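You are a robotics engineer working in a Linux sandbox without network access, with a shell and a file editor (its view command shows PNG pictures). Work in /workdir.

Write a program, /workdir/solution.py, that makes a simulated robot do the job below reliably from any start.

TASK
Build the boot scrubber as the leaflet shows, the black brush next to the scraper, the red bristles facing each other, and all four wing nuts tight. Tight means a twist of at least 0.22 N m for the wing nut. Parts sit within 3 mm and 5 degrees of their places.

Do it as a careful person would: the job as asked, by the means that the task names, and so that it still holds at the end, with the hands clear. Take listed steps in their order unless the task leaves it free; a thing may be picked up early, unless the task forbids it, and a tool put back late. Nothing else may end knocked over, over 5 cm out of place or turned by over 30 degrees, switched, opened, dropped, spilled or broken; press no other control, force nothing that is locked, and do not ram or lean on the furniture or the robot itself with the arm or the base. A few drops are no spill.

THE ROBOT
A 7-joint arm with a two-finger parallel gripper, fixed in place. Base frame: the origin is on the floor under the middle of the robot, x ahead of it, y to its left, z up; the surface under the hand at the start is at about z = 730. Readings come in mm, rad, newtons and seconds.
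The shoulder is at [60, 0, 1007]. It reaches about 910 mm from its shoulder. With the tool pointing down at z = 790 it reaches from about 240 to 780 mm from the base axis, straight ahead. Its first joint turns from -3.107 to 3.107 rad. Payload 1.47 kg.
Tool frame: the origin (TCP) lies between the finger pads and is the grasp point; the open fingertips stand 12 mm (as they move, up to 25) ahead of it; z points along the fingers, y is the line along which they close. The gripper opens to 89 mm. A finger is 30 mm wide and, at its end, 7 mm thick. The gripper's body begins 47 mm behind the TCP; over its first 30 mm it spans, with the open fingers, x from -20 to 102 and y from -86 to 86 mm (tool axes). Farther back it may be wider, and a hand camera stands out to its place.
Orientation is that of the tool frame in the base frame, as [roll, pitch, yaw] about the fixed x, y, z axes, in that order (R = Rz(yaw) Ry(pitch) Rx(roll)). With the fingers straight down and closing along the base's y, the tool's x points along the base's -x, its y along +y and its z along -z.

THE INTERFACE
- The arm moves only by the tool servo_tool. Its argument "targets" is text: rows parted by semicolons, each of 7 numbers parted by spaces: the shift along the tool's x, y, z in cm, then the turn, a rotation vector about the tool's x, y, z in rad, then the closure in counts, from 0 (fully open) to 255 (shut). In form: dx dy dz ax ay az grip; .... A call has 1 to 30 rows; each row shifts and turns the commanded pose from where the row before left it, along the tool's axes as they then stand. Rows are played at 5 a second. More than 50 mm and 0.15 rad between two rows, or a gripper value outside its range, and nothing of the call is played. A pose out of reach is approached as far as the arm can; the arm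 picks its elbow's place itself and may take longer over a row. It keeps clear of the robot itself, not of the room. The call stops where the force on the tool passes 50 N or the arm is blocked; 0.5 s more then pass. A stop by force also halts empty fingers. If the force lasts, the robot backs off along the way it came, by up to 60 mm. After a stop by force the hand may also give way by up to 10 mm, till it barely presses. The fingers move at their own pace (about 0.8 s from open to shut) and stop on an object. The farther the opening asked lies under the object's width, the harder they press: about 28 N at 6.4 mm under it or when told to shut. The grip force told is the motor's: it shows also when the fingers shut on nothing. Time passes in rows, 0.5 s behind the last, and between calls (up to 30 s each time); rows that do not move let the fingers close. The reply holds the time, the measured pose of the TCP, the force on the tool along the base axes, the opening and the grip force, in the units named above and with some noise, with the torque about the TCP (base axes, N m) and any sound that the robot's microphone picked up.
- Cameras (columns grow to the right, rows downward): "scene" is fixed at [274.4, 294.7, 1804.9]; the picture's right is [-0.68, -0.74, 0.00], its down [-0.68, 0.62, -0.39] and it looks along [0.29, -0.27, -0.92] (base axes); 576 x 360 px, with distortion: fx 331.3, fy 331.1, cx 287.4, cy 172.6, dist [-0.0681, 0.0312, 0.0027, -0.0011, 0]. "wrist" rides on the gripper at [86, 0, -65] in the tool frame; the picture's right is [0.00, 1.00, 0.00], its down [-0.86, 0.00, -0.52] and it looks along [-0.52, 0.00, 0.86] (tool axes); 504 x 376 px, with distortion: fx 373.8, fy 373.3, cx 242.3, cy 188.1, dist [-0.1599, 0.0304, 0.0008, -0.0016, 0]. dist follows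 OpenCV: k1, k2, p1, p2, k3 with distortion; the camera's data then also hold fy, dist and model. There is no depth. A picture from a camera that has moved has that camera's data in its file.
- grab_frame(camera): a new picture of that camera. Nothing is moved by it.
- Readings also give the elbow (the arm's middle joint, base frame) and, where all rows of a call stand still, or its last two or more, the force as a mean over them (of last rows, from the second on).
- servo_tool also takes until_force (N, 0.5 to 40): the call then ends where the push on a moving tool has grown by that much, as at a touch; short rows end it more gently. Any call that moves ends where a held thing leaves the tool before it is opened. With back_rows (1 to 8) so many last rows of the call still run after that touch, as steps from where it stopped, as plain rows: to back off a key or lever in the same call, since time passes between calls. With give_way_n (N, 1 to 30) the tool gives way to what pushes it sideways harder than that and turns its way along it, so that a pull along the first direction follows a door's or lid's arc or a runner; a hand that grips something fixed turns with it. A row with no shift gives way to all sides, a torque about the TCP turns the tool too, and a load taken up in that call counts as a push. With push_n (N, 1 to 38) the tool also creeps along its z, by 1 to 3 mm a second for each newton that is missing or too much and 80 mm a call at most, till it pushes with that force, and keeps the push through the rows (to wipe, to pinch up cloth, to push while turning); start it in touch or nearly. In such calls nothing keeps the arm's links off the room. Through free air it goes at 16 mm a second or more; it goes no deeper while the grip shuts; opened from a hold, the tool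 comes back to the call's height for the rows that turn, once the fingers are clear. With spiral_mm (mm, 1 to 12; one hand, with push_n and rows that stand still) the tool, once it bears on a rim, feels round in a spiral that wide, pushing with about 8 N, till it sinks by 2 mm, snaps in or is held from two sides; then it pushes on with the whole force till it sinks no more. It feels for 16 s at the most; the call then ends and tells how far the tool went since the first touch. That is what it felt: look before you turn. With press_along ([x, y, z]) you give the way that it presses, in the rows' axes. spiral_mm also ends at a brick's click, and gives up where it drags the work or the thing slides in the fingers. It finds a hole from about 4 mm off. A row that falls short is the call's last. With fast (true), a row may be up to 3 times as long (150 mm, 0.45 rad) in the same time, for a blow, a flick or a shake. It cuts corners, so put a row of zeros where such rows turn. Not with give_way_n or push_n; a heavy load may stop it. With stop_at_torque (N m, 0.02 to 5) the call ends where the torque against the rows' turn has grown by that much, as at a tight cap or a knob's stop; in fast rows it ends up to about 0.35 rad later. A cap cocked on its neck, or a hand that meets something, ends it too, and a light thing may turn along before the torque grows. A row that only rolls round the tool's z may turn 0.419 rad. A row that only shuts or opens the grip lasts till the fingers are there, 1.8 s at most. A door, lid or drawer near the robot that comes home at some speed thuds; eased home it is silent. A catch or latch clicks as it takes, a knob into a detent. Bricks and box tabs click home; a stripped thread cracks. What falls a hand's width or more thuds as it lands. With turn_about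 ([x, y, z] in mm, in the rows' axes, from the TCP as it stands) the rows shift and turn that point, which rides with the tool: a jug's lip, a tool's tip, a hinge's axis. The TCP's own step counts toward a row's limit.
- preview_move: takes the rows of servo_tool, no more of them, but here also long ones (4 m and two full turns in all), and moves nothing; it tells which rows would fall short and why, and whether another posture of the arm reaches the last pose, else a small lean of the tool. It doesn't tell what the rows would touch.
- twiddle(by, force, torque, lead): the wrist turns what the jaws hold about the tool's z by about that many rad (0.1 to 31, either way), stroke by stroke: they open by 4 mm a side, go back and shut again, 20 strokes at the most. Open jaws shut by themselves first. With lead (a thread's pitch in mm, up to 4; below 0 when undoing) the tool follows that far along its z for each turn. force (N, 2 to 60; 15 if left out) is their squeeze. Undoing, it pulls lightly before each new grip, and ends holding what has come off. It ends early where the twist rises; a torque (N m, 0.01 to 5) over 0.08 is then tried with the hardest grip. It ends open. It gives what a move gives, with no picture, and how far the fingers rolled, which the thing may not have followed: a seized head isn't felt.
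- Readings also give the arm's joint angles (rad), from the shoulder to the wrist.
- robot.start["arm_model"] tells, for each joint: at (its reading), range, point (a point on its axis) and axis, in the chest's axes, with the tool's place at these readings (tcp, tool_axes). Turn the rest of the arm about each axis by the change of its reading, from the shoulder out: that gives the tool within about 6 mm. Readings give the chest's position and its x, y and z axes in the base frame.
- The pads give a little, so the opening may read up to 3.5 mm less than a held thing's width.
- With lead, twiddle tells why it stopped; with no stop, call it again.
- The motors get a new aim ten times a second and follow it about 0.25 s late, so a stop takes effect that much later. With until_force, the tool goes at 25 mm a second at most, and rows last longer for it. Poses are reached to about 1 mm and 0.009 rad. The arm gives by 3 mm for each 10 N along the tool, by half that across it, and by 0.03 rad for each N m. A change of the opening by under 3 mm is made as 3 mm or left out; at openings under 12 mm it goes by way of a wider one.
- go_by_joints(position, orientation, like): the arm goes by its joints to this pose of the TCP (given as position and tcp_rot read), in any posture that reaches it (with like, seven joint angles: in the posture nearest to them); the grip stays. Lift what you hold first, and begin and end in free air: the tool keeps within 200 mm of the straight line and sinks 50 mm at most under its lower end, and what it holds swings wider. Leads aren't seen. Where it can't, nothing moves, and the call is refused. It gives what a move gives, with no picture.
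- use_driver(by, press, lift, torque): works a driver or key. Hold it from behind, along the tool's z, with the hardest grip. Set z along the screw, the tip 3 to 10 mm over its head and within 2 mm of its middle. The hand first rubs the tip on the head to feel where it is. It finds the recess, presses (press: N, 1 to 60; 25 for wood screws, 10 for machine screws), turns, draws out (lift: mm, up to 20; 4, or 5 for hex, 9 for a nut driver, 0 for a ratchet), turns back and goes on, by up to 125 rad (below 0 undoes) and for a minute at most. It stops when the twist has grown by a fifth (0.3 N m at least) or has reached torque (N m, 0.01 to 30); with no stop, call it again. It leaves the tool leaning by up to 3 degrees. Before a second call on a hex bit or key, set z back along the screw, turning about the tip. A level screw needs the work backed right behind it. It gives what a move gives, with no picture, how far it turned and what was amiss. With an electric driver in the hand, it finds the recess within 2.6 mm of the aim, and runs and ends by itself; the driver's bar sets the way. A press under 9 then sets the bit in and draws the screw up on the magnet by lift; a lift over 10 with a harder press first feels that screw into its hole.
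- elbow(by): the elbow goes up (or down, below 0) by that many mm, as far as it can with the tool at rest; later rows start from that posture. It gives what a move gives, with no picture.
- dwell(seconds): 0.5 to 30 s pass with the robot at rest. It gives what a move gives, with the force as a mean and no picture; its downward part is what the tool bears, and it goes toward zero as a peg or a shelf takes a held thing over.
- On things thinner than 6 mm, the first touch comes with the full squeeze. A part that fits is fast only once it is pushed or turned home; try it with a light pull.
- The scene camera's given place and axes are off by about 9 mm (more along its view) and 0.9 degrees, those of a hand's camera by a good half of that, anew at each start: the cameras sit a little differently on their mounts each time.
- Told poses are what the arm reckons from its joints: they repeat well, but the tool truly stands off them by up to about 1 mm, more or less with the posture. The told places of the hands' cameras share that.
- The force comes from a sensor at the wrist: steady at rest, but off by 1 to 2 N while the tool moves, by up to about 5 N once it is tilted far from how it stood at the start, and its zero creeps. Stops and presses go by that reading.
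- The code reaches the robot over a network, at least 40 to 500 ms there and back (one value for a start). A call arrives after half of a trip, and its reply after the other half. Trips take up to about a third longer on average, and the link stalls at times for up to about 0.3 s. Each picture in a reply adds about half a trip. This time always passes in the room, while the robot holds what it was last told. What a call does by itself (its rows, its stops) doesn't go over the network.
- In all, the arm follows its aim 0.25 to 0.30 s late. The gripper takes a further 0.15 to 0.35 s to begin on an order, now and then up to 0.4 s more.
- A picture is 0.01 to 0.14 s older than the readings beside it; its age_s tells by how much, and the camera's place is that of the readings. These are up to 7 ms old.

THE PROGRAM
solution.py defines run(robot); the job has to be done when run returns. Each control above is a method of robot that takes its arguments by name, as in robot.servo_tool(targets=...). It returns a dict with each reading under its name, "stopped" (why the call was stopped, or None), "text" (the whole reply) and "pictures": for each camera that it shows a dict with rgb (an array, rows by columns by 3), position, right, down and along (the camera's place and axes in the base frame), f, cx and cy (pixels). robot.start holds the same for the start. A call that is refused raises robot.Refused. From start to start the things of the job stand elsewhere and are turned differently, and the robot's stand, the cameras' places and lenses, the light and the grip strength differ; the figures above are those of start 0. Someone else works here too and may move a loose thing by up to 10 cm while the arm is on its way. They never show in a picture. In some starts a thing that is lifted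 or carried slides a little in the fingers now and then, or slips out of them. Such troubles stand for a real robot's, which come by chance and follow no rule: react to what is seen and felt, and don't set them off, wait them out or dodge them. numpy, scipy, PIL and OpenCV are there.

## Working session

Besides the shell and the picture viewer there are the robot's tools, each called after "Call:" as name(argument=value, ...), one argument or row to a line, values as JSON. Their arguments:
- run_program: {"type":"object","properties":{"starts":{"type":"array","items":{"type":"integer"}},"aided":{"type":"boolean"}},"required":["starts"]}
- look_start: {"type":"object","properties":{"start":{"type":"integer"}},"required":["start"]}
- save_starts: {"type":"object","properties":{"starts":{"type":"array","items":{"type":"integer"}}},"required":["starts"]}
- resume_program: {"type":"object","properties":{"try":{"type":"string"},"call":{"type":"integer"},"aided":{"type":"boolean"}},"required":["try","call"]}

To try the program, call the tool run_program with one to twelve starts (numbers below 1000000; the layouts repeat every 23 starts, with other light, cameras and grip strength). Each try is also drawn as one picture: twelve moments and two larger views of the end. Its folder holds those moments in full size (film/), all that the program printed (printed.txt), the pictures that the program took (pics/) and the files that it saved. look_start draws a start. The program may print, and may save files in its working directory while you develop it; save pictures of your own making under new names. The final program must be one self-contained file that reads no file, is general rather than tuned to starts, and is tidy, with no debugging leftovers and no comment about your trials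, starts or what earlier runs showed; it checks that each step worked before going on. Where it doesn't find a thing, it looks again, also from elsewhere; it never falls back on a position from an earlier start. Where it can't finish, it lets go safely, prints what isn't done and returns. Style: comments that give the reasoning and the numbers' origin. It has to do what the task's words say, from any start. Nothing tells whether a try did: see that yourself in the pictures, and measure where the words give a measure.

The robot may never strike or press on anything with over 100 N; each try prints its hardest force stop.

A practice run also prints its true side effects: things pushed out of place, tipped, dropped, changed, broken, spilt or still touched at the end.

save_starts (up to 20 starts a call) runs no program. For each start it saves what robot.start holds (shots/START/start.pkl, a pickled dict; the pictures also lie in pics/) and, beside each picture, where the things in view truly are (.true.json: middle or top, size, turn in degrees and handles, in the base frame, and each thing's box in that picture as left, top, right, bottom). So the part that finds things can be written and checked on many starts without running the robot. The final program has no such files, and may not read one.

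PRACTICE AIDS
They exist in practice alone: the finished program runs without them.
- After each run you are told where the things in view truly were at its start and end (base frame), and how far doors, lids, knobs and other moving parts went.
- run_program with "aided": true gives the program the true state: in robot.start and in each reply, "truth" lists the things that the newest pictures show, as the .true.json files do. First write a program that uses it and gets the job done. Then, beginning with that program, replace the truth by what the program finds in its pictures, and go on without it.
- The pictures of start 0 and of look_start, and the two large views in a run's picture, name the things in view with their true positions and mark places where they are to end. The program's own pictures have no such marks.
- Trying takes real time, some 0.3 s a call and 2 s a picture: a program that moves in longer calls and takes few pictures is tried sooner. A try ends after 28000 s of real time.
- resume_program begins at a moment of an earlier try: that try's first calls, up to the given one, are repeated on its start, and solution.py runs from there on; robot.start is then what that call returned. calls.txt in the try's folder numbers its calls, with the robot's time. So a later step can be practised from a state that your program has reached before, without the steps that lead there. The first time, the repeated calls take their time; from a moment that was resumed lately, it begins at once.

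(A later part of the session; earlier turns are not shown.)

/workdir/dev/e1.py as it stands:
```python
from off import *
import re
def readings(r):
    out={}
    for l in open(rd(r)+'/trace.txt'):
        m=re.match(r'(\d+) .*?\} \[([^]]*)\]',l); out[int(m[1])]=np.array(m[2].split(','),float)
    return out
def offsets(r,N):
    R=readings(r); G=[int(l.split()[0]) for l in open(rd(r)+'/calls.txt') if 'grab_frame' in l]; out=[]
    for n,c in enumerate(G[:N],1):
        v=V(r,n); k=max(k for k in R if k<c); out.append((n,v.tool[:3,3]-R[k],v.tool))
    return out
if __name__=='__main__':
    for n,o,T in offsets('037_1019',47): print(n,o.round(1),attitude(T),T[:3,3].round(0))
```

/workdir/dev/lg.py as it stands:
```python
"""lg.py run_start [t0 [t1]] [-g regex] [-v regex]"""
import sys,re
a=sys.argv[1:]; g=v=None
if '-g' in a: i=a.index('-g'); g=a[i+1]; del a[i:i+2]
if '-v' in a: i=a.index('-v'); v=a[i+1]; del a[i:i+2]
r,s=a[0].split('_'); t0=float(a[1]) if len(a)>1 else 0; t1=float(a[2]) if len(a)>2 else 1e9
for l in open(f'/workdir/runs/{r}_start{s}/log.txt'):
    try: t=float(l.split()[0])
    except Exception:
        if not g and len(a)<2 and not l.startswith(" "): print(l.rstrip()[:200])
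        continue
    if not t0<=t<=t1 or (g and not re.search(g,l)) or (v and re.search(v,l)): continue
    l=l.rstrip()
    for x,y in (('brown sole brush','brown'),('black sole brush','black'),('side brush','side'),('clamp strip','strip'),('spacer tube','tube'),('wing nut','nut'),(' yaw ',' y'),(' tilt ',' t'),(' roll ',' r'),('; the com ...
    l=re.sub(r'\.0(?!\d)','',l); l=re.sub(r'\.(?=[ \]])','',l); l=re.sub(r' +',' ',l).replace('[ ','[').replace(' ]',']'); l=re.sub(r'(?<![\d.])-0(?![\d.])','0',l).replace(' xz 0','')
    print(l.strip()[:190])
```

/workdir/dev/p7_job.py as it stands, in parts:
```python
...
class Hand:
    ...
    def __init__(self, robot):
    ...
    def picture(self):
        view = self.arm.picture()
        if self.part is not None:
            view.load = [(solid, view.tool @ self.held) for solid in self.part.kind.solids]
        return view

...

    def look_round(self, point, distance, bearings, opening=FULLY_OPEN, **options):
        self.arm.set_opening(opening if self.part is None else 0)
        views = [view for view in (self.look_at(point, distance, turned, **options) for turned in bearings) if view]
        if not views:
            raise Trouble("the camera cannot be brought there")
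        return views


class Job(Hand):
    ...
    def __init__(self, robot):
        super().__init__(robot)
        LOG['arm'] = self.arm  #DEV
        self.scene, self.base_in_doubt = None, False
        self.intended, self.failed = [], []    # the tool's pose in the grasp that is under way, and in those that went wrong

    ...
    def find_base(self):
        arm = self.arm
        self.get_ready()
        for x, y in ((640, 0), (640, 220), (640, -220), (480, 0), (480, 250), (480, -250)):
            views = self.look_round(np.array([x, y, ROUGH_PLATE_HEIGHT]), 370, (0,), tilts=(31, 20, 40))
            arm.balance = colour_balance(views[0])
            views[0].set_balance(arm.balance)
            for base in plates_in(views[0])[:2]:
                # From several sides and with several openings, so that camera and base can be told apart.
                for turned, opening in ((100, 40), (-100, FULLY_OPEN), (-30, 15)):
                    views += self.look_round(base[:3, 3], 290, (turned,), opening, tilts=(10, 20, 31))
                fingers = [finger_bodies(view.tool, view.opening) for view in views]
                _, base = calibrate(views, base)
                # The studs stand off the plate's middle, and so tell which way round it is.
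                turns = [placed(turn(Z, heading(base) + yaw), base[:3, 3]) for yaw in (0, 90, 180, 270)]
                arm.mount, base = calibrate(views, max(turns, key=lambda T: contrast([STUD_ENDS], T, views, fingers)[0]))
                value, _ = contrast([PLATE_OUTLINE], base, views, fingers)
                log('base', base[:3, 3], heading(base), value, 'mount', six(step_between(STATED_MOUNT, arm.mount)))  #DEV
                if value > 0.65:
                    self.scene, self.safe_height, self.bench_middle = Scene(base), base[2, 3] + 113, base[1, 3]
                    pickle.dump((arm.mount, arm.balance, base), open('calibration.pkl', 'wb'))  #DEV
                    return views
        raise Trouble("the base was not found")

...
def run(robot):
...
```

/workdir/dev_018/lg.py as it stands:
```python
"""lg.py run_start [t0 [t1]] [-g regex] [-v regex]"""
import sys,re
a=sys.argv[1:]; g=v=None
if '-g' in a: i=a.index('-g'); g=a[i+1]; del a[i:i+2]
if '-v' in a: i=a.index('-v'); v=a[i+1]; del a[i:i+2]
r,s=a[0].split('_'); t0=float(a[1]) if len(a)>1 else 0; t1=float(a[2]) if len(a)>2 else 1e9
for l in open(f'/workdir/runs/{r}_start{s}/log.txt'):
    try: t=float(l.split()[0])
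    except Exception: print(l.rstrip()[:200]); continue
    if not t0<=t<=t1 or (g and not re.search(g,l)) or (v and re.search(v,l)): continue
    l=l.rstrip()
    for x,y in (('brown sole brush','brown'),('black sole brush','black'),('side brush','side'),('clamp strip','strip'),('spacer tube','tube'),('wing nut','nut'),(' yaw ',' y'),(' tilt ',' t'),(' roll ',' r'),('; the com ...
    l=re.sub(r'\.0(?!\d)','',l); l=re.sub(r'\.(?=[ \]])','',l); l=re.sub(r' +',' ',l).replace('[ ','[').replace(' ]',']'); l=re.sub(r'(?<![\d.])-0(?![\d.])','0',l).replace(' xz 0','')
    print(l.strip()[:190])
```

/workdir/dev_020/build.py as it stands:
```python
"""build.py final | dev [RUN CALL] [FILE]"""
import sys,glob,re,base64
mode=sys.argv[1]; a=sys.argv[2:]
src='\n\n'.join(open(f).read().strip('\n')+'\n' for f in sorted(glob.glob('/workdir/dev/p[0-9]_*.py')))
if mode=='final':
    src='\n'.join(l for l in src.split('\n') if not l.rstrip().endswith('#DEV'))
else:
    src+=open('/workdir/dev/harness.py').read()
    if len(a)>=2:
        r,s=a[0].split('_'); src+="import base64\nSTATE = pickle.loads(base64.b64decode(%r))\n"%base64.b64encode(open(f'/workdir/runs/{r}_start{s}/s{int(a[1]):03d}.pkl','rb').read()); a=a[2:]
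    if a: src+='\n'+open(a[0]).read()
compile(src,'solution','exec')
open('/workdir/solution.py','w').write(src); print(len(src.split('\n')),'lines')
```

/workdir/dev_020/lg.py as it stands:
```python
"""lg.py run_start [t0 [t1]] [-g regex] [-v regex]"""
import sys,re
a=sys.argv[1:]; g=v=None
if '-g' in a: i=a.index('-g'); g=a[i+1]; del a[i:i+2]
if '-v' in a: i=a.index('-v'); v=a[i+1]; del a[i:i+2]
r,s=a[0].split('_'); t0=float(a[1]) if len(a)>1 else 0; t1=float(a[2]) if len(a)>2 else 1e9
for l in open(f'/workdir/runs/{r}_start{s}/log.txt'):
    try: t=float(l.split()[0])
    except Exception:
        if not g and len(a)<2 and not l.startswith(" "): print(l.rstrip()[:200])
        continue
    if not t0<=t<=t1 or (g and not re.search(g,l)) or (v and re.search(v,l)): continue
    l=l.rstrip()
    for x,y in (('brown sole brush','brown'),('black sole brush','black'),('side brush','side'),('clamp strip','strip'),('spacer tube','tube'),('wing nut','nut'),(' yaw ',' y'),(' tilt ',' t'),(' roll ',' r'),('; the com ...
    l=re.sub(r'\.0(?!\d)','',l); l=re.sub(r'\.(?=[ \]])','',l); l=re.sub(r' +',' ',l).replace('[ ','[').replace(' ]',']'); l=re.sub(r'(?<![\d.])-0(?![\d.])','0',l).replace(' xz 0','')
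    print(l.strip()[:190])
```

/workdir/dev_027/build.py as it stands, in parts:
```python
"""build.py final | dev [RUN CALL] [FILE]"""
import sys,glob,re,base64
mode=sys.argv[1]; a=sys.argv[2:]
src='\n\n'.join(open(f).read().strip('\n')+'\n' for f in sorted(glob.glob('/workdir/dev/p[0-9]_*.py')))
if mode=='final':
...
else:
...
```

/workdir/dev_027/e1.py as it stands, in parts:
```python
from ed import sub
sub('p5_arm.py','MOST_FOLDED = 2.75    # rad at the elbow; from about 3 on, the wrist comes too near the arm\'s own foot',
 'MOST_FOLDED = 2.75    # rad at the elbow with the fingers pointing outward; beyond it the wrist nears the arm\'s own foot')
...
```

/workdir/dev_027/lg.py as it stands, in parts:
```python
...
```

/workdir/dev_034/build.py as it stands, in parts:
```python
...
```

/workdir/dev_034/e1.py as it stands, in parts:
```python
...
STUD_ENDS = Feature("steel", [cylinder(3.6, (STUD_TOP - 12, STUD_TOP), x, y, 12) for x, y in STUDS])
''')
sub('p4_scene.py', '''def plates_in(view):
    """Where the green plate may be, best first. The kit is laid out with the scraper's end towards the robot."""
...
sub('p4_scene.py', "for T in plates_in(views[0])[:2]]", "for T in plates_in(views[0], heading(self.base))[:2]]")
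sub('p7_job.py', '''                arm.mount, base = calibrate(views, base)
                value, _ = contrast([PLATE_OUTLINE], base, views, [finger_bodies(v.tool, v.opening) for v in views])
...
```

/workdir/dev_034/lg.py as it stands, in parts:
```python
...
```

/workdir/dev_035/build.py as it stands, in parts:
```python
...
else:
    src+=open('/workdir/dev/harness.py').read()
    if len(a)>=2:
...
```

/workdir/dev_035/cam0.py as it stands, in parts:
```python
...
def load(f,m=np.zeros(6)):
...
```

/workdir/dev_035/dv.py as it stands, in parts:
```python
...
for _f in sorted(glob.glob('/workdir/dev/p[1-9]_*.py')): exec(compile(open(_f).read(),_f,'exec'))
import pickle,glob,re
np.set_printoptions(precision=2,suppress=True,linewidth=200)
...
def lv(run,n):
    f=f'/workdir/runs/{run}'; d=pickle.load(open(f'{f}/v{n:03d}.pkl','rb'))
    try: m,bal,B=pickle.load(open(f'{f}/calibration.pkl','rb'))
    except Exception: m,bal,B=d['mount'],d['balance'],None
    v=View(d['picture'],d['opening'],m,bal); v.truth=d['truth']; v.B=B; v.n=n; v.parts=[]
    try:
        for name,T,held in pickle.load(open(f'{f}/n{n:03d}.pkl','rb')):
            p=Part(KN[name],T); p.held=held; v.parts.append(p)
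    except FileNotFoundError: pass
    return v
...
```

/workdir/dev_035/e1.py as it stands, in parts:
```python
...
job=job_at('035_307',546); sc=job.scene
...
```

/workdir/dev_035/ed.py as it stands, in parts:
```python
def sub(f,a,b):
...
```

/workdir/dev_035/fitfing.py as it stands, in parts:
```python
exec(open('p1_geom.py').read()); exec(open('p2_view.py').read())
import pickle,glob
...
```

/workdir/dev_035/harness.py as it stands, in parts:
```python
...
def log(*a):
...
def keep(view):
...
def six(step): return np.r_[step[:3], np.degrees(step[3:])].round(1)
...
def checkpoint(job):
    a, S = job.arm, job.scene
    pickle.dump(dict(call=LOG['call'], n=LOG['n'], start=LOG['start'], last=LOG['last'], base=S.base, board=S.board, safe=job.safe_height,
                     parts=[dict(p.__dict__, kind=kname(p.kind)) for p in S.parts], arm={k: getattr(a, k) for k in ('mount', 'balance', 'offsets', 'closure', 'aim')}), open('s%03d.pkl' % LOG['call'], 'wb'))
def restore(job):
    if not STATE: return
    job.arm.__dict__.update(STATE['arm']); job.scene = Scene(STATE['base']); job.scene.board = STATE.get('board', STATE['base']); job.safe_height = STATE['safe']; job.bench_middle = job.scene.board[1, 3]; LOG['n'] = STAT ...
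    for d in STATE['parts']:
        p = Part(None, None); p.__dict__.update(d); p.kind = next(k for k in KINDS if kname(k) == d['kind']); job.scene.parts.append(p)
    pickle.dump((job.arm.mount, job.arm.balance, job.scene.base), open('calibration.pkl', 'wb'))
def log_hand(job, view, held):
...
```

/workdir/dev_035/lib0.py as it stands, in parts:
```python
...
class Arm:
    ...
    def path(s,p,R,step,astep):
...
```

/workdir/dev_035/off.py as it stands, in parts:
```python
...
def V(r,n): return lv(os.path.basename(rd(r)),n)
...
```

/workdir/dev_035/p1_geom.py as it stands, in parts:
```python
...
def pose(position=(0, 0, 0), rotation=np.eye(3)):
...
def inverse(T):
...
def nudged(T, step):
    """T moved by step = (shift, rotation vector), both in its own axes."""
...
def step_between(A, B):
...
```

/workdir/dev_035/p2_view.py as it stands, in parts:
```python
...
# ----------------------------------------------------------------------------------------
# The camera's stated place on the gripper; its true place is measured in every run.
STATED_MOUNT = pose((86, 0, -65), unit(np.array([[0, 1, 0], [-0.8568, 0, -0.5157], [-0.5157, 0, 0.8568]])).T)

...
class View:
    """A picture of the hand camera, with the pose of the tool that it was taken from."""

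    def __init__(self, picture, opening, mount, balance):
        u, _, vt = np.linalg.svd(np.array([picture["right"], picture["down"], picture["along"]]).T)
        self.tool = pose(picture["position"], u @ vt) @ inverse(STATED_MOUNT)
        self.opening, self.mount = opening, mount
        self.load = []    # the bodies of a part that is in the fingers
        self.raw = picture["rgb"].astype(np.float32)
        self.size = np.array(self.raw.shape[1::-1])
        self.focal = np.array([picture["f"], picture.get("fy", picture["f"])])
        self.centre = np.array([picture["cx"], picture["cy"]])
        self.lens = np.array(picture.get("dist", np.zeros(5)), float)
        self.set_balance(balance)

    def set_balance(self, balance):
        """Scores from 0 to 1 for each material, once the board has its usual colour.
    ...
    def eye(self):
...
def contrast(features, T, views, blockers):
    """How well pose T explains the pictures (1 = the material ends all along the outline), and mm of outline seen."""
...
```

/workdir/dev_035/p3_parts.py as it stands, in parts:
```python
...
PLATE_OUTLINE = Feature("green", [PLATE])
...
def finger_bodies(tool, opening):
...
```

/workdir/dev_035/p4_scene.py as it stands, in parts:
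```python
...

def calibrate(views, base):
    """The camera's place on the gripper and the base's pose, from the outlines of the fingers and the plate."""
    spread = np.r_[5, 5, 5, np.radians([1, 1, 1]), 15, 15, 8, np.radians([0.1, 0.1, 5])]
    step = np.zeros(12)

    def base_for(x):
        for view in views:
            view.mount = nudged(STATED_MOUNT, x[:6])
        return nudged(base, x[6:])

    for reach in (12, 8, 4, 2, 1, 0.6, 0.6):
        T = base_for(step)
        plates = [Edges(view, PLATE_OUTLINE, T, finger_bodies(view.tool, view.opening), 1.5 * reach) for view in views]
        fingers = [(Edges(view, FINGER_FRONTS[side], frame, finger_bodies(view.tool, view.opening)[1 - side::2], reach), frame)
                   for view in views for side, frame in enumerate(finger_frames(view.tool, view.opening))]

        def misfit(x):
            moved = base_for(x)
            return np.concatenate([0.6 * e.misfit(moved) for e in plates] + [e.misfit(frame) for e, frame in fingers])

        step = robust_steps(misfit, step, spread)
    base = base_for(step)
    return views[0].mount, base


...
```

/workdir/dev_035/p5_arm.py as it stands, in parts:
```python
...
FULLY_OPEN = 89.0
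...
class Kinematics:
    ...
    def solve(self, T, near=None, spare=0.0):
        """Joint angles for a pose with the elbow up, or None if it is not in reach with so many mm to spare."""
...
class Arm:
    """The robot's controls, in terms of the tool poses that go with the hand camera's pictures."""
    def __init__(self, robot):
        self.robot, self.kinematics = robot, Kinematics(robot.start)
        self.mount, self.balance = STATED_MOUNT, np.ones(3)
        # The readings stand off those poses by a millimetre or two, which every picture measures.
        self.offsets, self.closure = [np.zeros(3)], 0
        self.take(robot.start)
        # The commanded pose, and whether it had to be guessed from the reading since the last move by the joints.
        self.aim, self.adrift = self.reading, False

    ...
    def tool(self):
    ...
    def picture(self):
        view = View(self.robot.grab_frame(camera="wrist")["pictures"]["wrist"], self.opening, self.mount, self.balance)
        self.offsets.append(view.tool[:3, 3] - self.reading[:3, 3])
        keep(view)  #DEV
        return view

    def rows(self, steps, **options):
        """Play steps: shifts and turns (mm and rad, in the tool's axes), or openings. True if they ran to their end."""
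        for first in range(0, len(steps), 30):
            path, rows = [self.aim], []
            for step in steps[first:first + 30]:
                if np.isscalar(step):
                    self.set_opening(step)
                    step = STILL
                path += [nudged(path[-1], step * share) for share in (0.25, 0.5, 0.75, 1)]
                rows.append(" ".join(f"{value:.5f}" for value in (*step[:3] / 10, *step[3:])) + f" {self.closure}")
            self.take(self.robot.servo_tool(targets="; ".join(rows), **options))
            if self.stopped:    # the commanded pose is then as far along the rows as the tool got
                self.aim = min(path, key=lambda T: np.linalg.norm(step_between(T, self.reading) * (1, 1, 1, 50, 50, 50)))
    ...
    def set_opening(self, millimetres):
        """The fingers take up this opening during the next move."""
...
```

```bash
cd /workdir/dev; cat ed.py; cp -r /workdir/dev /workdir/dev_037 2>/dev/null; python3 - <<'E'
from ed import sub
sub('p2_view.py','''# The camera's stated place on the gripper; its true place is measured in every run.
STATED_MOUNT = pose(''','''# The camera's usual place on the gripper. Every run measures both the place that it is told to have, and its true one.
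USUAL_MOUNT = pose(''')
sub('p2_view.py','''    def __init__(self, picture, opening, mount, balance):
        u, _, vt = np.linalg.svd(np.array([picture["right"], picture["down"], picture["along"]]).T)
        self.tool = pose(picture["position"], u @ vt) @ inverse(STATED_MOUNT)
        self.opening, self.mount = opening, mount
''','''    def __init__(self, picture, arm):
        u, _, vt = np.linalg.svd(np.array([picture["right"], picture["down"], picture["along"]]).T)
        self.tool = pose(picture["position"], u @ vt) @ inverse(arm.told_mount)
        self.reading, self.opening, self.mount = arm.reading, arm.opening, arm.mount
''')
sub('p2_view.py','''        self.set_balance(balance)

''','''        self.set_balance(arm.balance)

''')
sub('p4_scene.py','def calibrate(views, base):','def calibrate(views, told_mount, base):')
sub('p4_scene.py','nudged(STATED_MOUNT, x[:6])','nudged(told_mount, x[:6])')
sub('p5_arm.py','self.mount, self.balance = STATED_MOUNT, np.ones(3)','self.told_mount, self.mount, self.balance = USUAL_MOUNT, USUAL_MOUNT, np.ones(3)')
sub('p5_arm.py','''["wrist"], self.opening, self.mount, self.balance)''','''["wrist"], self)''')
sub('p5_arm.py','''        keep(view)  #DEV
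        return view
''','''        keep(view)  #DEV
        return view

    def check_told_mount(self, views):
        """Of the offset between readings and views, a part that turns with the hand shows a camera mounted elsewhere."""
        shares = np.vstack([np.c_[np.eye(3), view.tool[:2, :3].T] for view in views])    # the rest of it is level
        offsets = np.concatenate([step_between(view.reading, view.tool)[:3] for view in views])
        error = np.linalg.solve(shares.T @ shares + 0.01 * np.eye(5), shares.T @ offsets)[:3]
        log('told mount off by', error)  #DEV
        if np.linalg.norm(error) > 1:    # the readings' noise leaves about 0.3
            self.told_mount = pose(error) @ self.told_mount
            for view in views:
                view.tool = view.tool @ pose(-error)
            self.offsets = [view.tool[:3, 3] - view.reading[:3, 3] for view in views]
''')
sub('p7_job.py','''    def look_round(self, point, distance, bearings, opening=FULLY_OPEN, **options):
        self.arm.set_opening(opening if self.part is None else 0)''','''    def look_round(self, point, distance, bearings, **options):
        self.arm.set_opening(FULLY_OPEN if self.part is None else 0)''')
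sub('p7_job.py','''                # From several sides and with several openings, so that camera and base can be told apart.
                for turned, opening in ((100, 40), (-100, FULLY_OPEN), (-30, 15)):
                    views += self.look_round(base[:3, 3], 290, (turned,), opening, tilts=(10, 20, 31))
                fingers = [finger_bodies(view.tool, view.opening) for view in views]
                _, base = calibrate(views, base)''','''                # From several sides, so that the camera's place and the base's can be told apart.
                views += self.look_round(base[:3, 3], 290, (100, -100, -30), tilts=(10, 20, 31))
                arm.check_told_mount(views)
                fingers = [finger_bodies(view.tool, view.opening) for view in views]
                _, base = calibrate(views, arm.told_mount, base)''')
sub('p7_job.py','''                arm.mount, base = calibrate(views, max(turns, key=lambda T: contrast([STUD_ENDS], T, views, fingers)[0]))
''','''                base = max(turns, key=lambda T: contrast([STUD_ENDS], T, views, fingers)[0])
                arm.mount, base = calibrate(views, arm.told_mount, base)
''')
sub('p7_job.py','step_between(STATED_MOUNT, arm.mount)','step_between(arm.told_mount, arm.mount)')
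sub('p7_job.py',"pickle.dump((arm.mount, arm.balance, base), open('calibration.pkl', 'wb'))  #DEV","pickle.dump((arm.mount, arm.balance, base), open('calibration.pkl', 'wb')); pickle.dump(arm.told_mount, open('told.pkl', 'wb'))  #DEV")
sub('harness.py',"('mount', 'balance', 'offsets', 'closure', 'aim')","('told_mount', 'mount', 'balance', 'offsets', 'closure', 'aim')")
sub('harness.py',"    pickle.dump((job.arm.mount, job.arm.balance, job.scene.base), open('calibration.pkl', 'wb'))","    pickle.dump((job.arm.mount, job.arm.balance, job.scene.base), open('calibration.pkl', 'wb')); pickle.dump(job.arm.told_mount, open('told.pkl', 'wb'))")
sub('dv.py',"v=View(d['picture'],d['opening'],m,bal); v.truth","told=pickle.load(open(f'{f}/told.pkl','rb')) if glob.glob(f'{f}/told.pkl') else USUAL_MOUNT\n    v=View(d['picture'],types.SimpleNamespace(told_mount=told,reading=None,opening=d['opening'],mount=m,balance=bal)); v.truth")
sub('dv.py',"import pickle,glob,re","import pickle,glob,re,types")
E
grep -n "look_round(" p7_job.py | cut -c1-170; python3 build.py dev; python3 - <<'E'
import sys; sys.path.insert(0,'/workdir/dev')
from e1 import *
import types
for r in ('037_1019','037_1014'):
    O=offsets(r,4); views=[V(r,n) for n in range(1,5)]
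    for v,(n,o,T) in zip(views,O): v.reading=pose(-o)@v.tool
    arm=Arm.__new__(Arm); arm.told_mount=USUAL_MOUNT
    B=views[0].B
    m,b=calibrate(views,arm.told_mount,B); print(r,'before',b[:3,3],six(step_between(arm.told_mount,m)))
    arm.check_told_mount(views)
    m,b=calibrate(views,arm.told_mount,B); print(r,'after',b[:3,3],six(step_between(arm.told_mount,m)),contrast([PLATE_OUTLINE],b,views,[finger_bodies(v.tool,v.opening) for v in views]))
E
```

```text
def sub(f,a,b):
    s=open(f).read(); assert s.count(a)==1,(f,a[:60],s.count(a)); open(f,'w').write(s.replace(a,b))
115:    def look_round(self, point, distance, bearings, **options):
138:            views = self.look_round(np.array([x, y, ROUGH_PLATE_HEIGHT]), 370, (0,), tilts=(31, 20, 40))
143:                views += self.look_round(base[:3, 3], 290, (100, -100, -30), tilts=(10, 20, 31))
163:            self.scene.follow_base(self.look_round(self.scene.base[:3, 3], 330, (0, 80, -80)))
209:            views = self.look_round(part.middle, 245, ((0,), (60, -60), (-100, 0), (100, 0))[(part.tries - 1) % 4])
211:            views = self.look_round(part.middle, 245, ((heading(part.T) - self.bearing(part.middle)) % 180 - 90,))
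227:                views += self.look_round(part.middle, 245, (60,))
324:        self.scene.confirm(part, self.look_round(part.middle, 245, (0,)))
523:            views += self.look_round(nut.middle, 215, (turned,))
2321 lines
037_1019 before [674.7   39.72 747.76] [-2.8  5.1 -0.  -0.6  0.1 -0.2]
told mount off by [2.22 0.02 1.14]
037_1019 after [674.62  39.84 747.89] [-2.8  8.5 -0.2 -0.   0.1 -0.2] (0.9354521632194519, 1676.0)
037_1014 before [674.34  41.06 747.93] [ 1.1 -2.  -2.6  0.  -0.1 -0.2]
told mount off by [ 0.26 -0.07  0.09]
037_1014 after [674.34  41.06 747.93] [ 1.1 -2.  -2.6  0.  -0.1 -0.2] (0.9443932175636292, 1756.0)
```

```bash
cd /workdir/dev; python3 - <<'E'
from ed import sub
sub('p4_scene.py','def calibrate(views, told_mount, base):','def calibrate(views, base):')
sub('p4_scene.py','nudged(told_mount, x[:6])','nudged(USUAL_MOUNT, x[:6])')
sub('p7_job.py','_, base = calibrate(views, arm.told_mount, base)','_, base = calibrate(views, base)')
sub('p7_job.py','''                base = max(turns, key=lambda T: contrast([STUD_ENDS], T, views, fingers)[0])
                arm.mount, base = calibrate(views, arm.told_mount, base)
''','''                arm.mount, base = calibrate(views, max(turns, key=lambda T: contrast([STUD_ENDS], T, views, fingers)[0]))
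''')
sub('p7_job.py','step_between(arm.told_mount, arm.mount)','step_between(USUAL_MOUNT, arm.mount)')
E
python3 build.py dev
```

```text
2320 lines
```

Call:
run_program(
  starts=[2009,2093,1019],
)

```text
start 2009: the program ran to its end; ended at 1452 s after 720 calls; force stops 0; side effects: none; picture: runs/043_start2009/film.png
truly, at the start (base frame, mm): black sole brush middle [831.0, -184.0, 755.0], turned -93.0 degrees; brown sole brush middle [706.0, -159.0, 760.0], turned -90.0 degrees; brown sole brush middle [634.0, -159.0, 760.0], turned -90.0 degrees; mud scraper middle [573.0, -159.0, 766.0], turned -90.0 degrees; side brush middle [698.0, 488.0, 758.0], turned -90.0 degrees; clamp strip middle [698.0, 313.0, 751.0], turned -90.0 degrees; side brush middle [659.0, 398.0, 758.0], turned -101.0 degrees; clamp strip middle [698.0, -31.0, 751.0], turned -90.0 degrees; spacer tube middle [574.0, 471.0, 759.0], turned 12.0 degrees; spacer tube middle [468.0, 500.0, 739.0], turned 100.0 degrees; spacer tube middle [466.0, 232.0, 739.0], turned 92.0 degrees; spacer tube middle [494.0, 300.0, 759.0], turned 146.0 degrees; wing nut middle [473.0, 3.0, 738.0], turned 120.0 degrees; wing nut middle [544.0, -48.0, 749.0], turned -20.0 degrees; wing nut middle [484.0, -165.0, 740.0], turned -81.0 degrees; wing nut middle [475.0, -212.0, 738.0], turned -14.0 degrees
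truly, at the end (base frame, mm): black sole brush middle [623.0, 141.0, 767.0], turned 90.0 degrees; brown sole brush middle [747.0, 141.0, 767.0], turned -90.0 degrees; brown sole brush middle [685.0, 141.0, 767.0], turned 90.0 degrees; mud scraper middle [575.0, 141.0, 773.0], turned -90.0 degrees; side brush middle [686.0, 63.0, 801.0], turned 90.0 degrees; clamp strip middle [685.0, 233.0, 819.0], turned -91.0 degrees; side brush middle [685.0, 219.0, 801.0], turned -90.0 degrees; clamp strip middle [686.0, 50.0, 819.0], turned -90.0 degrees; spacer tube middle [617.0, 49.0, 766.0], turned -51.0 degrees; spacer tube middle [753.0, 49.0, 766.0], turned -76.0 degrees; spacer tube middle [753.0, 233.0, 766.0], turned -131.0 degrees; spacer tube middle [617.0, 233.0, 766.0], turned 137.0 degrees; wing nut middle [617.0, 49.0, 831.0], turned 139.0 degrees; wing nut middle [753.0, 233.0, 831.0], turned -25.0 degrees; wing nut middle [753.0, 49.0, 831.0], turned -45.0 degrees; wing nut middle [617.0, 233.0, 831.0], turned -23.0 degrees
The boot scrubber is built, and its four wing nuts are tight.

start 2093: the program ran to its end; ended at 1176 s after 593 calls; force stops 0; side effects: none; picture: runs/043_start2093/film.png
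truly, at the start (base frame, mm): black sole brush middle [802.0, -286.0, 760.0], turned 32.0 degrees; brown sole brush middle [706.0, -309.0, 760.0], turned -90.0 degrees; brown sole brush middle [634.0, -309.0, 760.0], turned -90.0 degrees; mud scraper middle [573.0, -309.0, 766.0], turned -90.0 degrees; side brush middle [698.0, 337.0, 758.0], turned -90.0 degrees; clamp strip middle [698.0, 163.0, 751.0], turned -90.0 degrees; side brush middle [698.0, 245.0, 758.0], turned -90.0 degrees; clamp strip middle [698.0, -181.0, 751.0], turned -90.0 degrees; spacer tube middle [552.0, 324.0, 759.0], turned -169.0 degrees; spacer tube middle [533.0, 290.0, 759.0], turned -90.0 degrees; spacer tube middle [524.0, 27.0, 759.0], turned -95.0 degrees; spacer tube middle [571.0, 246.0, 759.0], turned -4.0 degrees; wing nut middle [432.0, -208.0, 738.0], turned 16.0 degrees; wing nut middle [483.0, -239.0, 739.0], turned 168.0 degrees; wing nut middle [449.0, -323.0, 738.0], turned 27.0 degrees; wing nut middle [467.0, -380.0, 738.0], turned -81.0 degrees
truly, at the end (base frame, mm): black sole brush middle [623.0, -9.0, 767.0], turned 90.0 degrees; brown sole brush middle [747.0, -9.0, 767.0], turned -90.0 degrees; brown sole brush middle [685.0, -10.0, 767.0], turned 90.0 degrees; mud scraper middle [575.0, -9.0, 773.0], turned -90.0 degrees; side brush middle [686.0, -87.0, 801.0], turned 90.0 degrees; clamp strip middle [686.0, 83.0, 819.0], turned -90.0 degrees; side brush middle [686.0, 69.0, 801.0], turned -90.0 degrees; clamp strip middle [685.0, -102.0, 819.0], turned -90.0 degrees; spacer tube middle [753.0, -101.0, 766.0], turned 142.0 degrees; spacer tube middle [617.0, -101.0, 766.0], turned -125.0 degrees; spacer tube middle [617.0, 82.0, 766.0], turned -73.0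 degrees; spacer tube middle [753.0, 82.0, 766.0], turned -30.0 degrees; wing nut middle [617.0, -101.0, 831.0], turned -57.0 degrees; wing nut middle [617.0, 83.0, 831.0], turned 152.0 degrees; wing nut middle [753.0, 83.0, 831.0], turned 135.0 degrees; wing nut middle [753.0, -101.0, 831.0], turned 125.0 degrees
The boot scrubber is built, and its four wing nuts are tight.

start 1019: the program ran to its end; ended at 1399 s after 675 calls; force stops 0; side effects: none; picture: runs/043_start1019/film.png
truly, at the start (base frame, mm): black sole brush middle [820.0, -226.0, 759.0], turned 134.0 degrees; brown sole brush middle [706.0, -259.0, 760.0], turned -90.0 degrees; brown sole brush middle [634.0, -259.0, 760.0], turned -90.0 degrees; mud scraper middle [573.0, -259.0, 766.0], turned -90.0 degrees; side brush middle [698.0, 388.0, 758.0], turned -90.0 degrees; clamp strip middle [698.0, 213.0, 751.0], turned -90.0 degrees; side brush middle [698.0, 296.0, 758.0], turned -90.0 degrees; clamp strip middle [698.0, -131.0, 751.0], turned -90.0 degrees; spacer tube middle [562.0, 462.0, 739.0], turned 6.0 degrees; spacer tube middle [578.0, 337.0, 759.0], turned 58.0 degrees; spacer tube middle [443.0, 261.0, 748.0], turned 3.0 degrees; spacer tube middle [494.0, 324.0, 759.0], turned 109.0 degrees; wing nut middle [424.0, -123.0, 738.0], turned 158.0 degrees; wing nut middle [477.0, -143.0, 738.0], turned -100.0 degrees; wing nut middle [460.0, -233.0, 738.0], turned 150.0 degrees; wing nut middle [465.0, -293.0, 738.0], turned -154.0 degrees
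truly, at the end (base frame, mm): black sole brush middle [623.0, 40.0, 767.0], turned 90.0 degrees; brown sole brush middle [685.0, 41.0, 767.0], turned 90.0 degrees; brown sole brush middle [747.0, 41.0, 767.0], turned 90.0 degrees; mud scraper middle [575.0, 40.0, 773.0], turned -90.0 degrees; side brush middle [686.0, 120.0, 801.0], turned -90.0 degrees; clamp strip middle [685.0, 133.0, 819.0], turned -90.0 degrees; side brush middle [686.0, -38.0, 801.0], turned 90.0 degrees; clamp strip middle [686.0, -52.0, 819.0], turned -90.0 degrees; spacer tube middle [753.0, -51.0, 766.0], turned 39.0 degrees; spacer tube middle [617.0, -52.0, 766.0], turned 72.0 degrees; wing nut middle [617.0, -51.0, 831.0], turned -40.0 degrees; wing nut middle [617.0, 133.0, 831.0], turned -29.0 degrees; wing nut middle [753.0, -51.0, 831.0], turned 140.0 degrees; wing nut middle [753.0, 133.0, 831.0], turned -160.0 degrees; scrubber base middle [673.0, 41.0, 788.0], turned -90.0 degrees; boot scrubber job board middle [653.0, 41.0, 742.0], turned -90.0 degrees
The boot scrubber is built, and its four wing nuts are tight.
```

```bash
cd /workdir/dev; ls ../runs | tail -12; for r in ../runs/043_start*; do n=$(basename $r | sed 's/_start/_/'); python3 lg.py $n -g 'told mount|^ *[0-9.]+ base ' | cut -c1-170; python3 lg.py $n | awk -v n=$n '/fetch /{f=$3} /TROUBLE|SOUND|NOT TIGHT|base has moved|shove|too high|touch at|spiral/{print n, f, $0}' | cut -c1-150; done
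```

```text
037_start1015
037_start1016
037_start1017
037_start1018
037_start1019
037_start1020
037_start1021
037_start1022
037_start1023
043_start1019
043_start2009
043_start2093
16.2 told mount off by [2.1 -0.1 1]
16.2 base [674.5 39.8 747.8] 0.13 0.94 mount [-2.8 6 -0.4 -0.1 0.1 -0.2]
043_1019 brown 58 TROUBLE a move was stopped (row 5: the held thing left the tool)
043_1019 brown 88.9 touch at -3.43 f [-0.6 -0.1 -1.2] t [6 -4 2]
043_1019 side 470.6 TROUBLE a move was stopped (row 5: the held thing left the tool)
043_1019 nut 663.6 touch at -0.89 f [-0.7 0.5 0.6] t [-1 -8 0]
043_1019 nut 789.6 TROUBLE a move was stopped (row 5: the held thing left the tool)
15.9 told mount off by [-0.8 0 2.1]
15.9 base [673.3 139.2 748.2] 0.04 0.92 mount [-6.8 5.9 -13.2 -0.3 -0.5 0.1]
043_2009 black 126.1 shove y-3 t40 r0 [777.5 -227.4 771.7] [88.9 -4.1 0]
043_2009 tube 332.8 SOUND ['heard: thud']
043_2009 tube 334.6 TROUBLE a move was stopped (the held thing left the tool)
043_2009 side 516.7 TROUBLE a move was stopped (row 5: the held thing left the tool)
043_2009 nut 642.4 TROUBLE it is not where it was
043_2009 nut 692.1 TROUBLE a move was stopped (row 5: the held thing left the tool)
15.2 told mount off by [-1.2 -0.1 2.4]
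15.2 base [673.2 -11 748.2] 0.02 0.94 mount [1.3 4.6 -13.2 0 -0.1 0]
043_2093 brown 83.2 TROUBLE it is not where it was
```

View /workdir/runs/043_start1019/film.png

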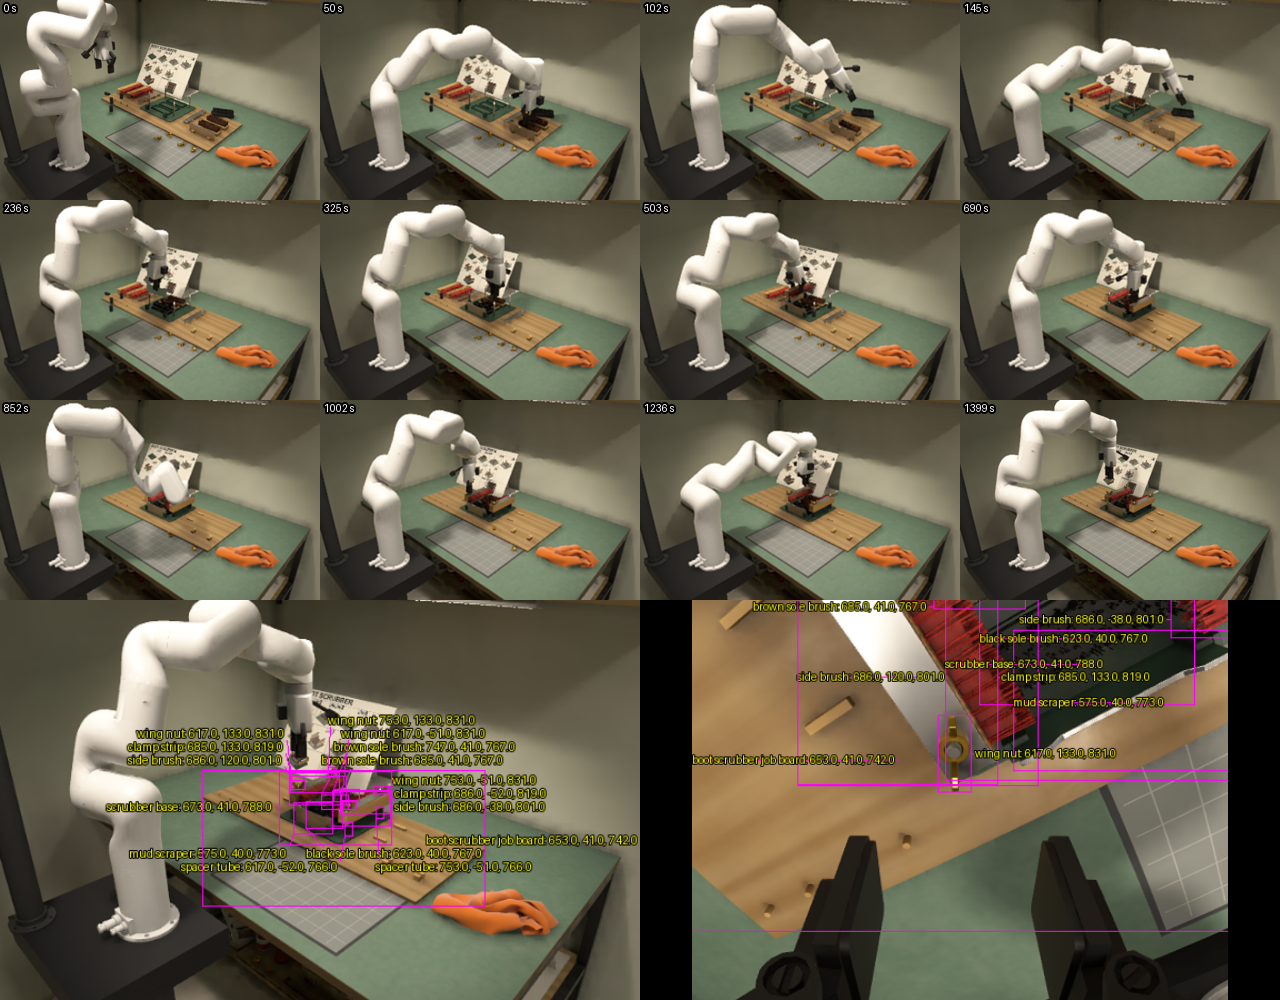

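```bash
cd /workdir/dev; python3 build.py final; python3 lint.py; grep -n -i -E "DEV|pickle|open\(|truth|log\(|start [0-9]|trial|earlier run|STATED" ../solution.py; awk 'length>135{print FILENAME": "FNR": "length}' ../solution.py; python3 -c "
import sys; sys.path.insert(0,'/workdir'); import solution; print('imports ok')"; rm -rf /workdir/__pycache__; cp ../solution.py /workdir/final_044.py; md5sum ../solution.py
```

```text
2205 lines
unused top ['run']
attrs stored, never read []
undefined x top
undefined y top
undefined z top
undefined p top
undefined s top
undefined side top
undefined solid top
188:            "black": black * (1 + 1.2 * np.log(np.clip(80 / light, 1, 2.6))),
199:            "shade": -np.log(light),
544:# The gripper's shape, from its stated sizes and its own camera's pictures. A finger's bodies
imports ok
c92e47cc3448e0ca2ba7e171d62830d6  ../solution.py
```

```bash
cd /workdir/dev; grep -v '#DEV' p3_parts.py | head -225
```

```text
# ----------------------------------------------------------------------------------------
# The kit. Sizes were measured in close pictures of the hand camera.
# ----------------------------------------------------------------------------------------
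# An outline to look for: the union of `solids`, save where `masks` lie before or behind it.
# Bristles are ragged by `roughness` mm.
Feature = namedtuple("Feature", "material solids masks roughness", defaults=([], 0.0))

# The base's frame has its origin in the middle of the plate's top, x away from the scraper.
BOARD_TOP, TABLE_TOP, STUD_TOP, RIM_TOP, POST_TOP = -7.0, -18.0, 87.0, 10.0, 30.0
BOARD_X, BOARD_Y = (-180.0, 140.0), (-390.0, 390.0)
POCKETS_X, SLOT_X = (-50.0, 12.0, 74.0), -98.0
STUDS_X, STUDS_Y = (80.0, -56.0), (92.0, -92.0)
STUDS = [(x, y) for x in STUDS_X for y in STUDS_Y]
BRISTLE_TOP = 38.0    # of the sole brushes in their pockets
BRUSH_SEAT, STRIP_SEAT, NUT_SEAT = 36.0, 70.0, 73.0    # tube 36, side brush 34, strip 3
THREAD_START = 80.0    # a nut slides down its stud this far before the thread takes it
SHOULDER = 70.5    # under its thread a stud is a little thicker, and a hole's rim can catch there
SUPPORT_TOP = BOARD_TOP + 9

PLATE = Solid([p for x in (-102.8, 102.8) for y in (-105.8, 105.8) for z in (-5, 0) for p in ring(12.5, z, x, y, 16)], 4)
PLATE_OUTLINE = Feature("green", [PLATE])
STUD_ENDS = Feature("steel", [cylinder(3.6, (STUD_TOP - 12, STUD_TOP), x, y, 12) for x, y in STUDS])
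BASE_POSTS = ([cylinder(4, (0, STUD_TOP), x, y, 6, 6) for x, y in STUDS]
              + [box((-105, -91), (58 * s, 76 * s), (0, POST_TOP), 6) for s in (-1, 1)])
BASE_FLATS = [box((-115, 115), (-118, 118), (-30, 0), 8)] + [box((x - 25, x + 25), (-65, 65), (0, RIM_TOP), 8) for x in POCKETS_X]
# The board's frame is that of the base in its place on it. It has bars for the strips, blocks for the
# scraper and pegs for the tubes, and the leaflet leans back behind its left half.
BOARD_POSTS = ([box((x - 4, x + 4), (151 * s, 193 * s), (BOARD_TOP, SUPPORT_TOP), 6) for x in (-20, 69) for s in (-1, 1)]
               + [box((-111, -90), (y - 7, y + 7), (BOARD_TOP, BOARD_TOP + 13), 6) for y in (-345, -255)]
               + [cylinder(3, (BOARD_TOP, BOARD_TOP + 10), -140, y, 6, 6) for y in (186, 242, 298, 354)])
LEAFLET = Solid([(x, y, z) for y in (90, 490) for x, z in ((140, TABLE_TOP), (400, TABLE_TOP), (400, 280), (330, 280))], 20)
# A wall stands 660 mm from the board's middle, so the hand keeps within this distance of it on both sides.
HALF_BENCH = 610.0
BOARD_FLATS = ([box(BOARD_X, BOARD_Y, (-30, BOARD_TOP), 8), LEAFLET]
               + [box((-500, 300), (HALF_BENCH * s, 700 * s), (TABLE_TOP, 600), 50) for s in (-1, 1)])


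def rounded_block(length, width, height, radius):
    ways = unit(np.array([w for w in itertools.product((-1, 0, 1), repeat=3) if any(w)], float))
    core = itertools.product((radius - length / 2, length / 2 - radius), (radius - width / 2, width / 2 - radius),
                             (radius, height - radius))
    return Solid([corner + radius * way for corner in core for way in ways])


def tapered(lower, upper):
    return Solid([(sx * x, sy * y, z) for x, y, z in (lower, upper) for sx in (-1, 1) for sy in (-1, 1)])


def holes(radius, z):
    return Feature("shade", [cylinder(radius, (z - 0.02, z), x, spacing=9) for x in (-68, 68)])


class Kind:
    """A sort of part. Its frame has the origin in the middle of its foot, x along it and z up as built in."""

    def __init__(self, name, count, solids, features, patch, rests, twins, in_hand=None, colour=None, ample=None):
        self.name, self.count, self.solids, self.features = name, count, solids, features
        # In the hand, bristles are too near to give a clean outline. The first feature is the one that always shows.
        self.features_in_hand = in_hand or features
        self.colour = colour or features[0].material
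        self.patch = patch    # length, width and height of the patch of that colour, which gives it away from above
        self.rests = rests    # how it may lie, seen from the foot of that patch
        self.twins = twins    # the turns that leave it looking the same
        self.corners = np.vstack([s.corners for s in solids])
        self.middle = (self.corners.min(0) + self.corners.max(0)) / 2
        self.radius = np.linalg.norm(self.corners - self.middle, axis=1).max()
        self.ample = ample or 3.5 * self.radius    # mm of outline that have to show for a fit to count in full
        self.small = self.radius < 30
        # A part that has fallen over is a kind of its own. These are its proper kind, and its pose as such.
        self.proper, self.proper_pose = self, AS_IS
        if self.small:
            grid = np.stack(np.meshgrid(*[np.arange(-21, 37, 1.2)] * 3), -1).reshape(-1, 3)
            self.filling = grid[np.min([s.gap(grid) for s in solids], 0) < 0] - self.middle


AS_IS, HALF_TURN = np.eye(4), turn(Z, 180)


def upside_down(axis, height):
    return shift(z=height) @ turn(axis, 180)


def sole_brush(black):
    block, tufts = rounded_block(120, 40, 15.5, 2), box((-53.5, 53.5), (-13.5, 13.5), (15.5, 29))
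    strays = tapered((56, 17, 15.5), (61, 23, 39))
    solids, twins = [box((-60, 60), (-20, 20), (0, 38), 4)], [AS_IS, HALF_TURN]
    if black:
        features = [Feature("black", [block], [strays]),
                    Feature("black", [block, tapered((54, 14, 15.5), (55, 15, 31))], [], 1.5)]
        return Kind("black sole brush", 1, solids, features, (120, 42, 18), [AS_IS], twins, features[:1])
    return Kind("brown sole brush", 2, solids, [Feature("brown", [tufts], [], 1.5)], (109, 30, 24), [AS_IS], twins,
                [Feature("wood", [block], [strays])])


def scraper():
    top = [(-70, 50), (-50, 50), (-40, 44), (40, 44), (50, 50), (70, 50)]
    edge = [plate([a, b, (b[0], b[1] - 0.05), (a[0], a[1] - 0.05)], 4) for a, b in zip(top, top[1:])]
    edge.sort(key=lambda s: abs(s.middle[0]))
    return Kind("scraper", 1, [box((-70, 70), (-2, 2), (0, 47), 4)], [Feature("steel", edge)],
                (140, 5, 47), [AS_IS], [AS_IS, HALF_TURN])


def spacer_tube():
    body = cylinder(10, (0, 36))
    return Kind("spacer tube", 4, [body], [Feature("black", [body])], (22, 16, 14),
                [AS_IS] + [turn(Z, yaw) @ turn(X, 90) for yaw in range(0, 180, 12)], [AS_IS, upside_down(Y, 36)])


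def side_brush():
    block, tufts = box((-92, 92), (-15, 15), (0, 34)), box((-82, 82), (15, 39.5), (4, 30))
    features = [Feature("red", [tufts], [block], 1.5), holes(4.75, 34)]
    solids = [box((-92, 92), (-15, 15), (0, 34), 4), box((-82, 82), (15, 42), (3, 31), 4)]
    return Kind("side brush", 2, solids, features, (162, 25, 24), [shift(y=-27), HALF_TURN @ shift(y=-27)], [AS_IS],
                [features[1], Feature("wood", [block])], ample=230)


def clamp_strip():
    body = box((-90, 90), (-14, 14), (0, 3))
    return Kind("clamp strip", 2, [body], [Feature("steel", [body]), holes(5.15, 3)],
                (180, 28, 10), [shift(z=SUPPORT_TOP - BOARD_TOP), AS_IS], [AS_IS, HALF_TURN])


def wing_nut():
    wing = [(7, 1), (12.5, 4.3), (18.7, 11.7), (19.3, 17.5), (16, 20.7), (11.5, 19), (7, 10)]
    solids = [cylinder(8, (0, 9.6))] + [plate([(s * x, z) for x, z in wing], 2.8, 1.5) for s in (-1, 1)]
    # It comes to rest in many ways, so all are tried, about 22 degrees apart.
    rests = [turn(Z, yaw) @ turn(X, lean) @ turn(Z, roll) for lean in np.arange(0, 181, 22.5)
             for yaw in np.linspace(0, 360, max(1, round(16 * np.sin(np.radians(lean)))), endpoint=False)
             for roll in np.arange(0, 180, 22.5)]
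    features = [Feature("yellow", solids), Feature("brass", solids)]
    return Kind("wing nut", 4, solids, features, (16, 10, 9), rests, [AS_IS, HALF_TURN], colour="brass", ample=150)


def fallen(kind, roll, patch, features=None):
    """A long part that lies rolled over by so many degrees, in a frame that is level again."""
    length, width, height = abs(turn(X, 90 * round(roll / 90))[:3, :3] @ np.ptp(kind.corners, axis=0))
    T = shift(z=height / 2) @ turn(X, roll) @ pose(-kind.middle)

    def moved(solids):
        return [Solid(carry(T, solid.corners), solid.spacing) for solid in solids]

    features = [f._replace(solids=moved(f.solids), masks=moved(f.masks)) for f in features or kind.features]
    across = np.vstack([solid.corners for solid in features[0].solids])[:, 1]
    centred = shift(y=-(across.min() + across.max()) / 2)
    body = box((-length / 2, length / 2), (-width / 2, width / 2), (0, height), 4)
    variant = Kind(kind.name, kind.count, [body], features, patch, [centred, HALF_TURN @ centred], [AS_IS], ample=kind.ample)
    variant.proper, variant.proper_pose = kind, T
    return variant


BROWN, BLACK = sole_brush(black=False), sole_brush(black=True)
SCRAPER, TUBE, SIDE, STRIP, NUT = scraper(), spacer_tube(), side_brush(), clamp_strip(), wing_nut()
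SCRAPER_FACE = [plate([(-70, 0), (70, 0), (70, 44), (-70, 44)], 4)] + [
    plate([(30 * s, 38), (70 * s, 38), (70 * s, 50), (50 * s, 50)], 4) for s in (-1, 1)]
FLAT_SCRAPER = fallen(SCRAPER, -90, (140, 46, 4), [Feature("mirror", SCRAPER_FACE)])
# On its side a sole brush rests on its block's edge and its bristles' tips, 8 degrees past square.
SOLE_BLOCK, SOLE_TUFTS = rounded_block(120, 40, 17.5, 2), box((-54, 54), (-15, 15), (17.5, 37))
FALLEN_BRUSHES = [
    fallen(SIDE, 90, (162, 26, 50), SIDE.features[:1]),
    fallen(BROWN, 98, (109, 22, 30), [Feature("brown", [SOLE_TUFTS], [SOLE_BLOCK], 1.0), Feature("pale", [SOLE_BLOCK], [], 0.5)]),
    fallen(BLACK, 98, (120, 40, 30), [Feature("black", [SOLE_BLOCK, SOLE_TUFTS], [], 0.5)])]
KINDS = [SIDE, BROWN, BLACK, *FALLEN_BRUSHES, STRIP, SCRAPER, FLAT_SCRAPER, TUBE, NUT]
WING_TIPS = [(-19.3, 0, 15), (19.3, 0, 15)]
# From how high each kind of part is guided into its seat.
ENTRY = {BROWN: RIM_TOP, BLACK: RIM_TOP, SCRAPER: POST_TOP, TUBE: STUD_TOP, SIDE: STUD_TOP, STRIP: STUD_TOP, NUT: STUD_TOP}


class Part:
    """One piece of the kit: where it is, and how far the job has got with it."""

    def __init__(self, kind, T):
        self.kind, self.T, self.tries = kind, T, 0
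        self.built_in = self.run_down = self.tight = False

    @property
    def middle(self):
        return carry(self.T, self.kind.middle)

    @property
    def bodies(self):
        return [(solid, self.T) for solid in self.kind.solids]


# ----------------------------------------------------------------------------------------
# The gripper's shape, from its stated sizes and its own camera's pictures. A finger's bodies
# are given from the tip of its pad, the others in the tool frame.
# ----------------------------------------------------------------------------------------
def fingertip(opening):
    """How far the fingertips stand ahead of the TCP: they swing on links 55 mm long."""
    return 23.6 - 55 + np.sqrt(55 ** 2 - (opening / 2 - 8.9) ** 2)


PADS = [box((-13.85, 13.85), (0, 2 * s), (-42, -0.6), 1.5) for s in (-1, 1)]
BLADES = [box((-15, 15), (2 * s, 8.05 * s), (-46, 0), 1.5) for s in (-1, 1)]
KNUCKLES = [box((-14, 14), (8 * s, 14 * s), (-46, -15), 3) for s in (-1, 1)]
LINKS = [Solid([(x, s * y, z) for x in (-20, 20) for y, z in ((0, -36), (24, -36), (0, -75), (42, -75))], 5) for s in (-1, 1)]
# The outer links' elbows stand out farthest, and so limit how near to a side brush the hand can work.
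ELBOW_OUTLINE = ((20, -50), (31, -54), (50, -65), (55, -72), (55, -90), (20, -90))
ELBOWS = [Solid([(x, s * y, z) for x in (-13, 13) for y, z in ELBOW_OUTLINE], 4) for s in (-1, 1)]
# The palm, the camera, and the housing behind them, which widens to the wrist's 55 mm all round.
GRIPPER_BODY = [box((-20, 20), (-55, 55), (-77, -47), 10), box((20, 103), (-48, 48), (-110, -47), 10),
                Solid([(s * x, y, z) for x, z in ((42, -77), (55, -100), (55, -170)) for s in (-1, 1) for y in (-55, 55)], 10)]


def finger_frames(tool, opening):
    return [tool @ shift(0, s * opening / 2, fingertip(opening)) for s in (-1, 1)]


def finger_bodies(tool, opening):
    frames = finger_frames(tool, opening)
    return [(pair[side], frames[side]) for pair in (PADS, BLADES, KNUCKLES, LINKS) for side in (0, 1)]


def skin(solid, spacing):
    """Points all over a solid's surface."""
    spans = zip(solid.corners.min(0), solid.corners.max(0))
    grid = np.array(list(itertools.product(*[np.linspace(a, b, int((b - a) / spacing) + 2) for a, b in spans])))
    return np.vstack([solid.corners, solid.points, grid[abs(solid.gap(grid) + spacing / 2) < spacing / 2 + 0.01]])


# The front 33 mm of each finger are what the camera's place is measured by.
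FINGER_FRONTS = [Feature("dark", [box((-13.85, 13.85), (0, 2 * s), (-33, -0.6)), box((-15, 15), (2 * s, 8.05 * s), (-33, 0))],
                         [box((-15, 15), (0, 8 * s), (-46, -33)), KNUCKLES[side], LINKS[side]]) for side, s in enumerate((-1, 1))]
```

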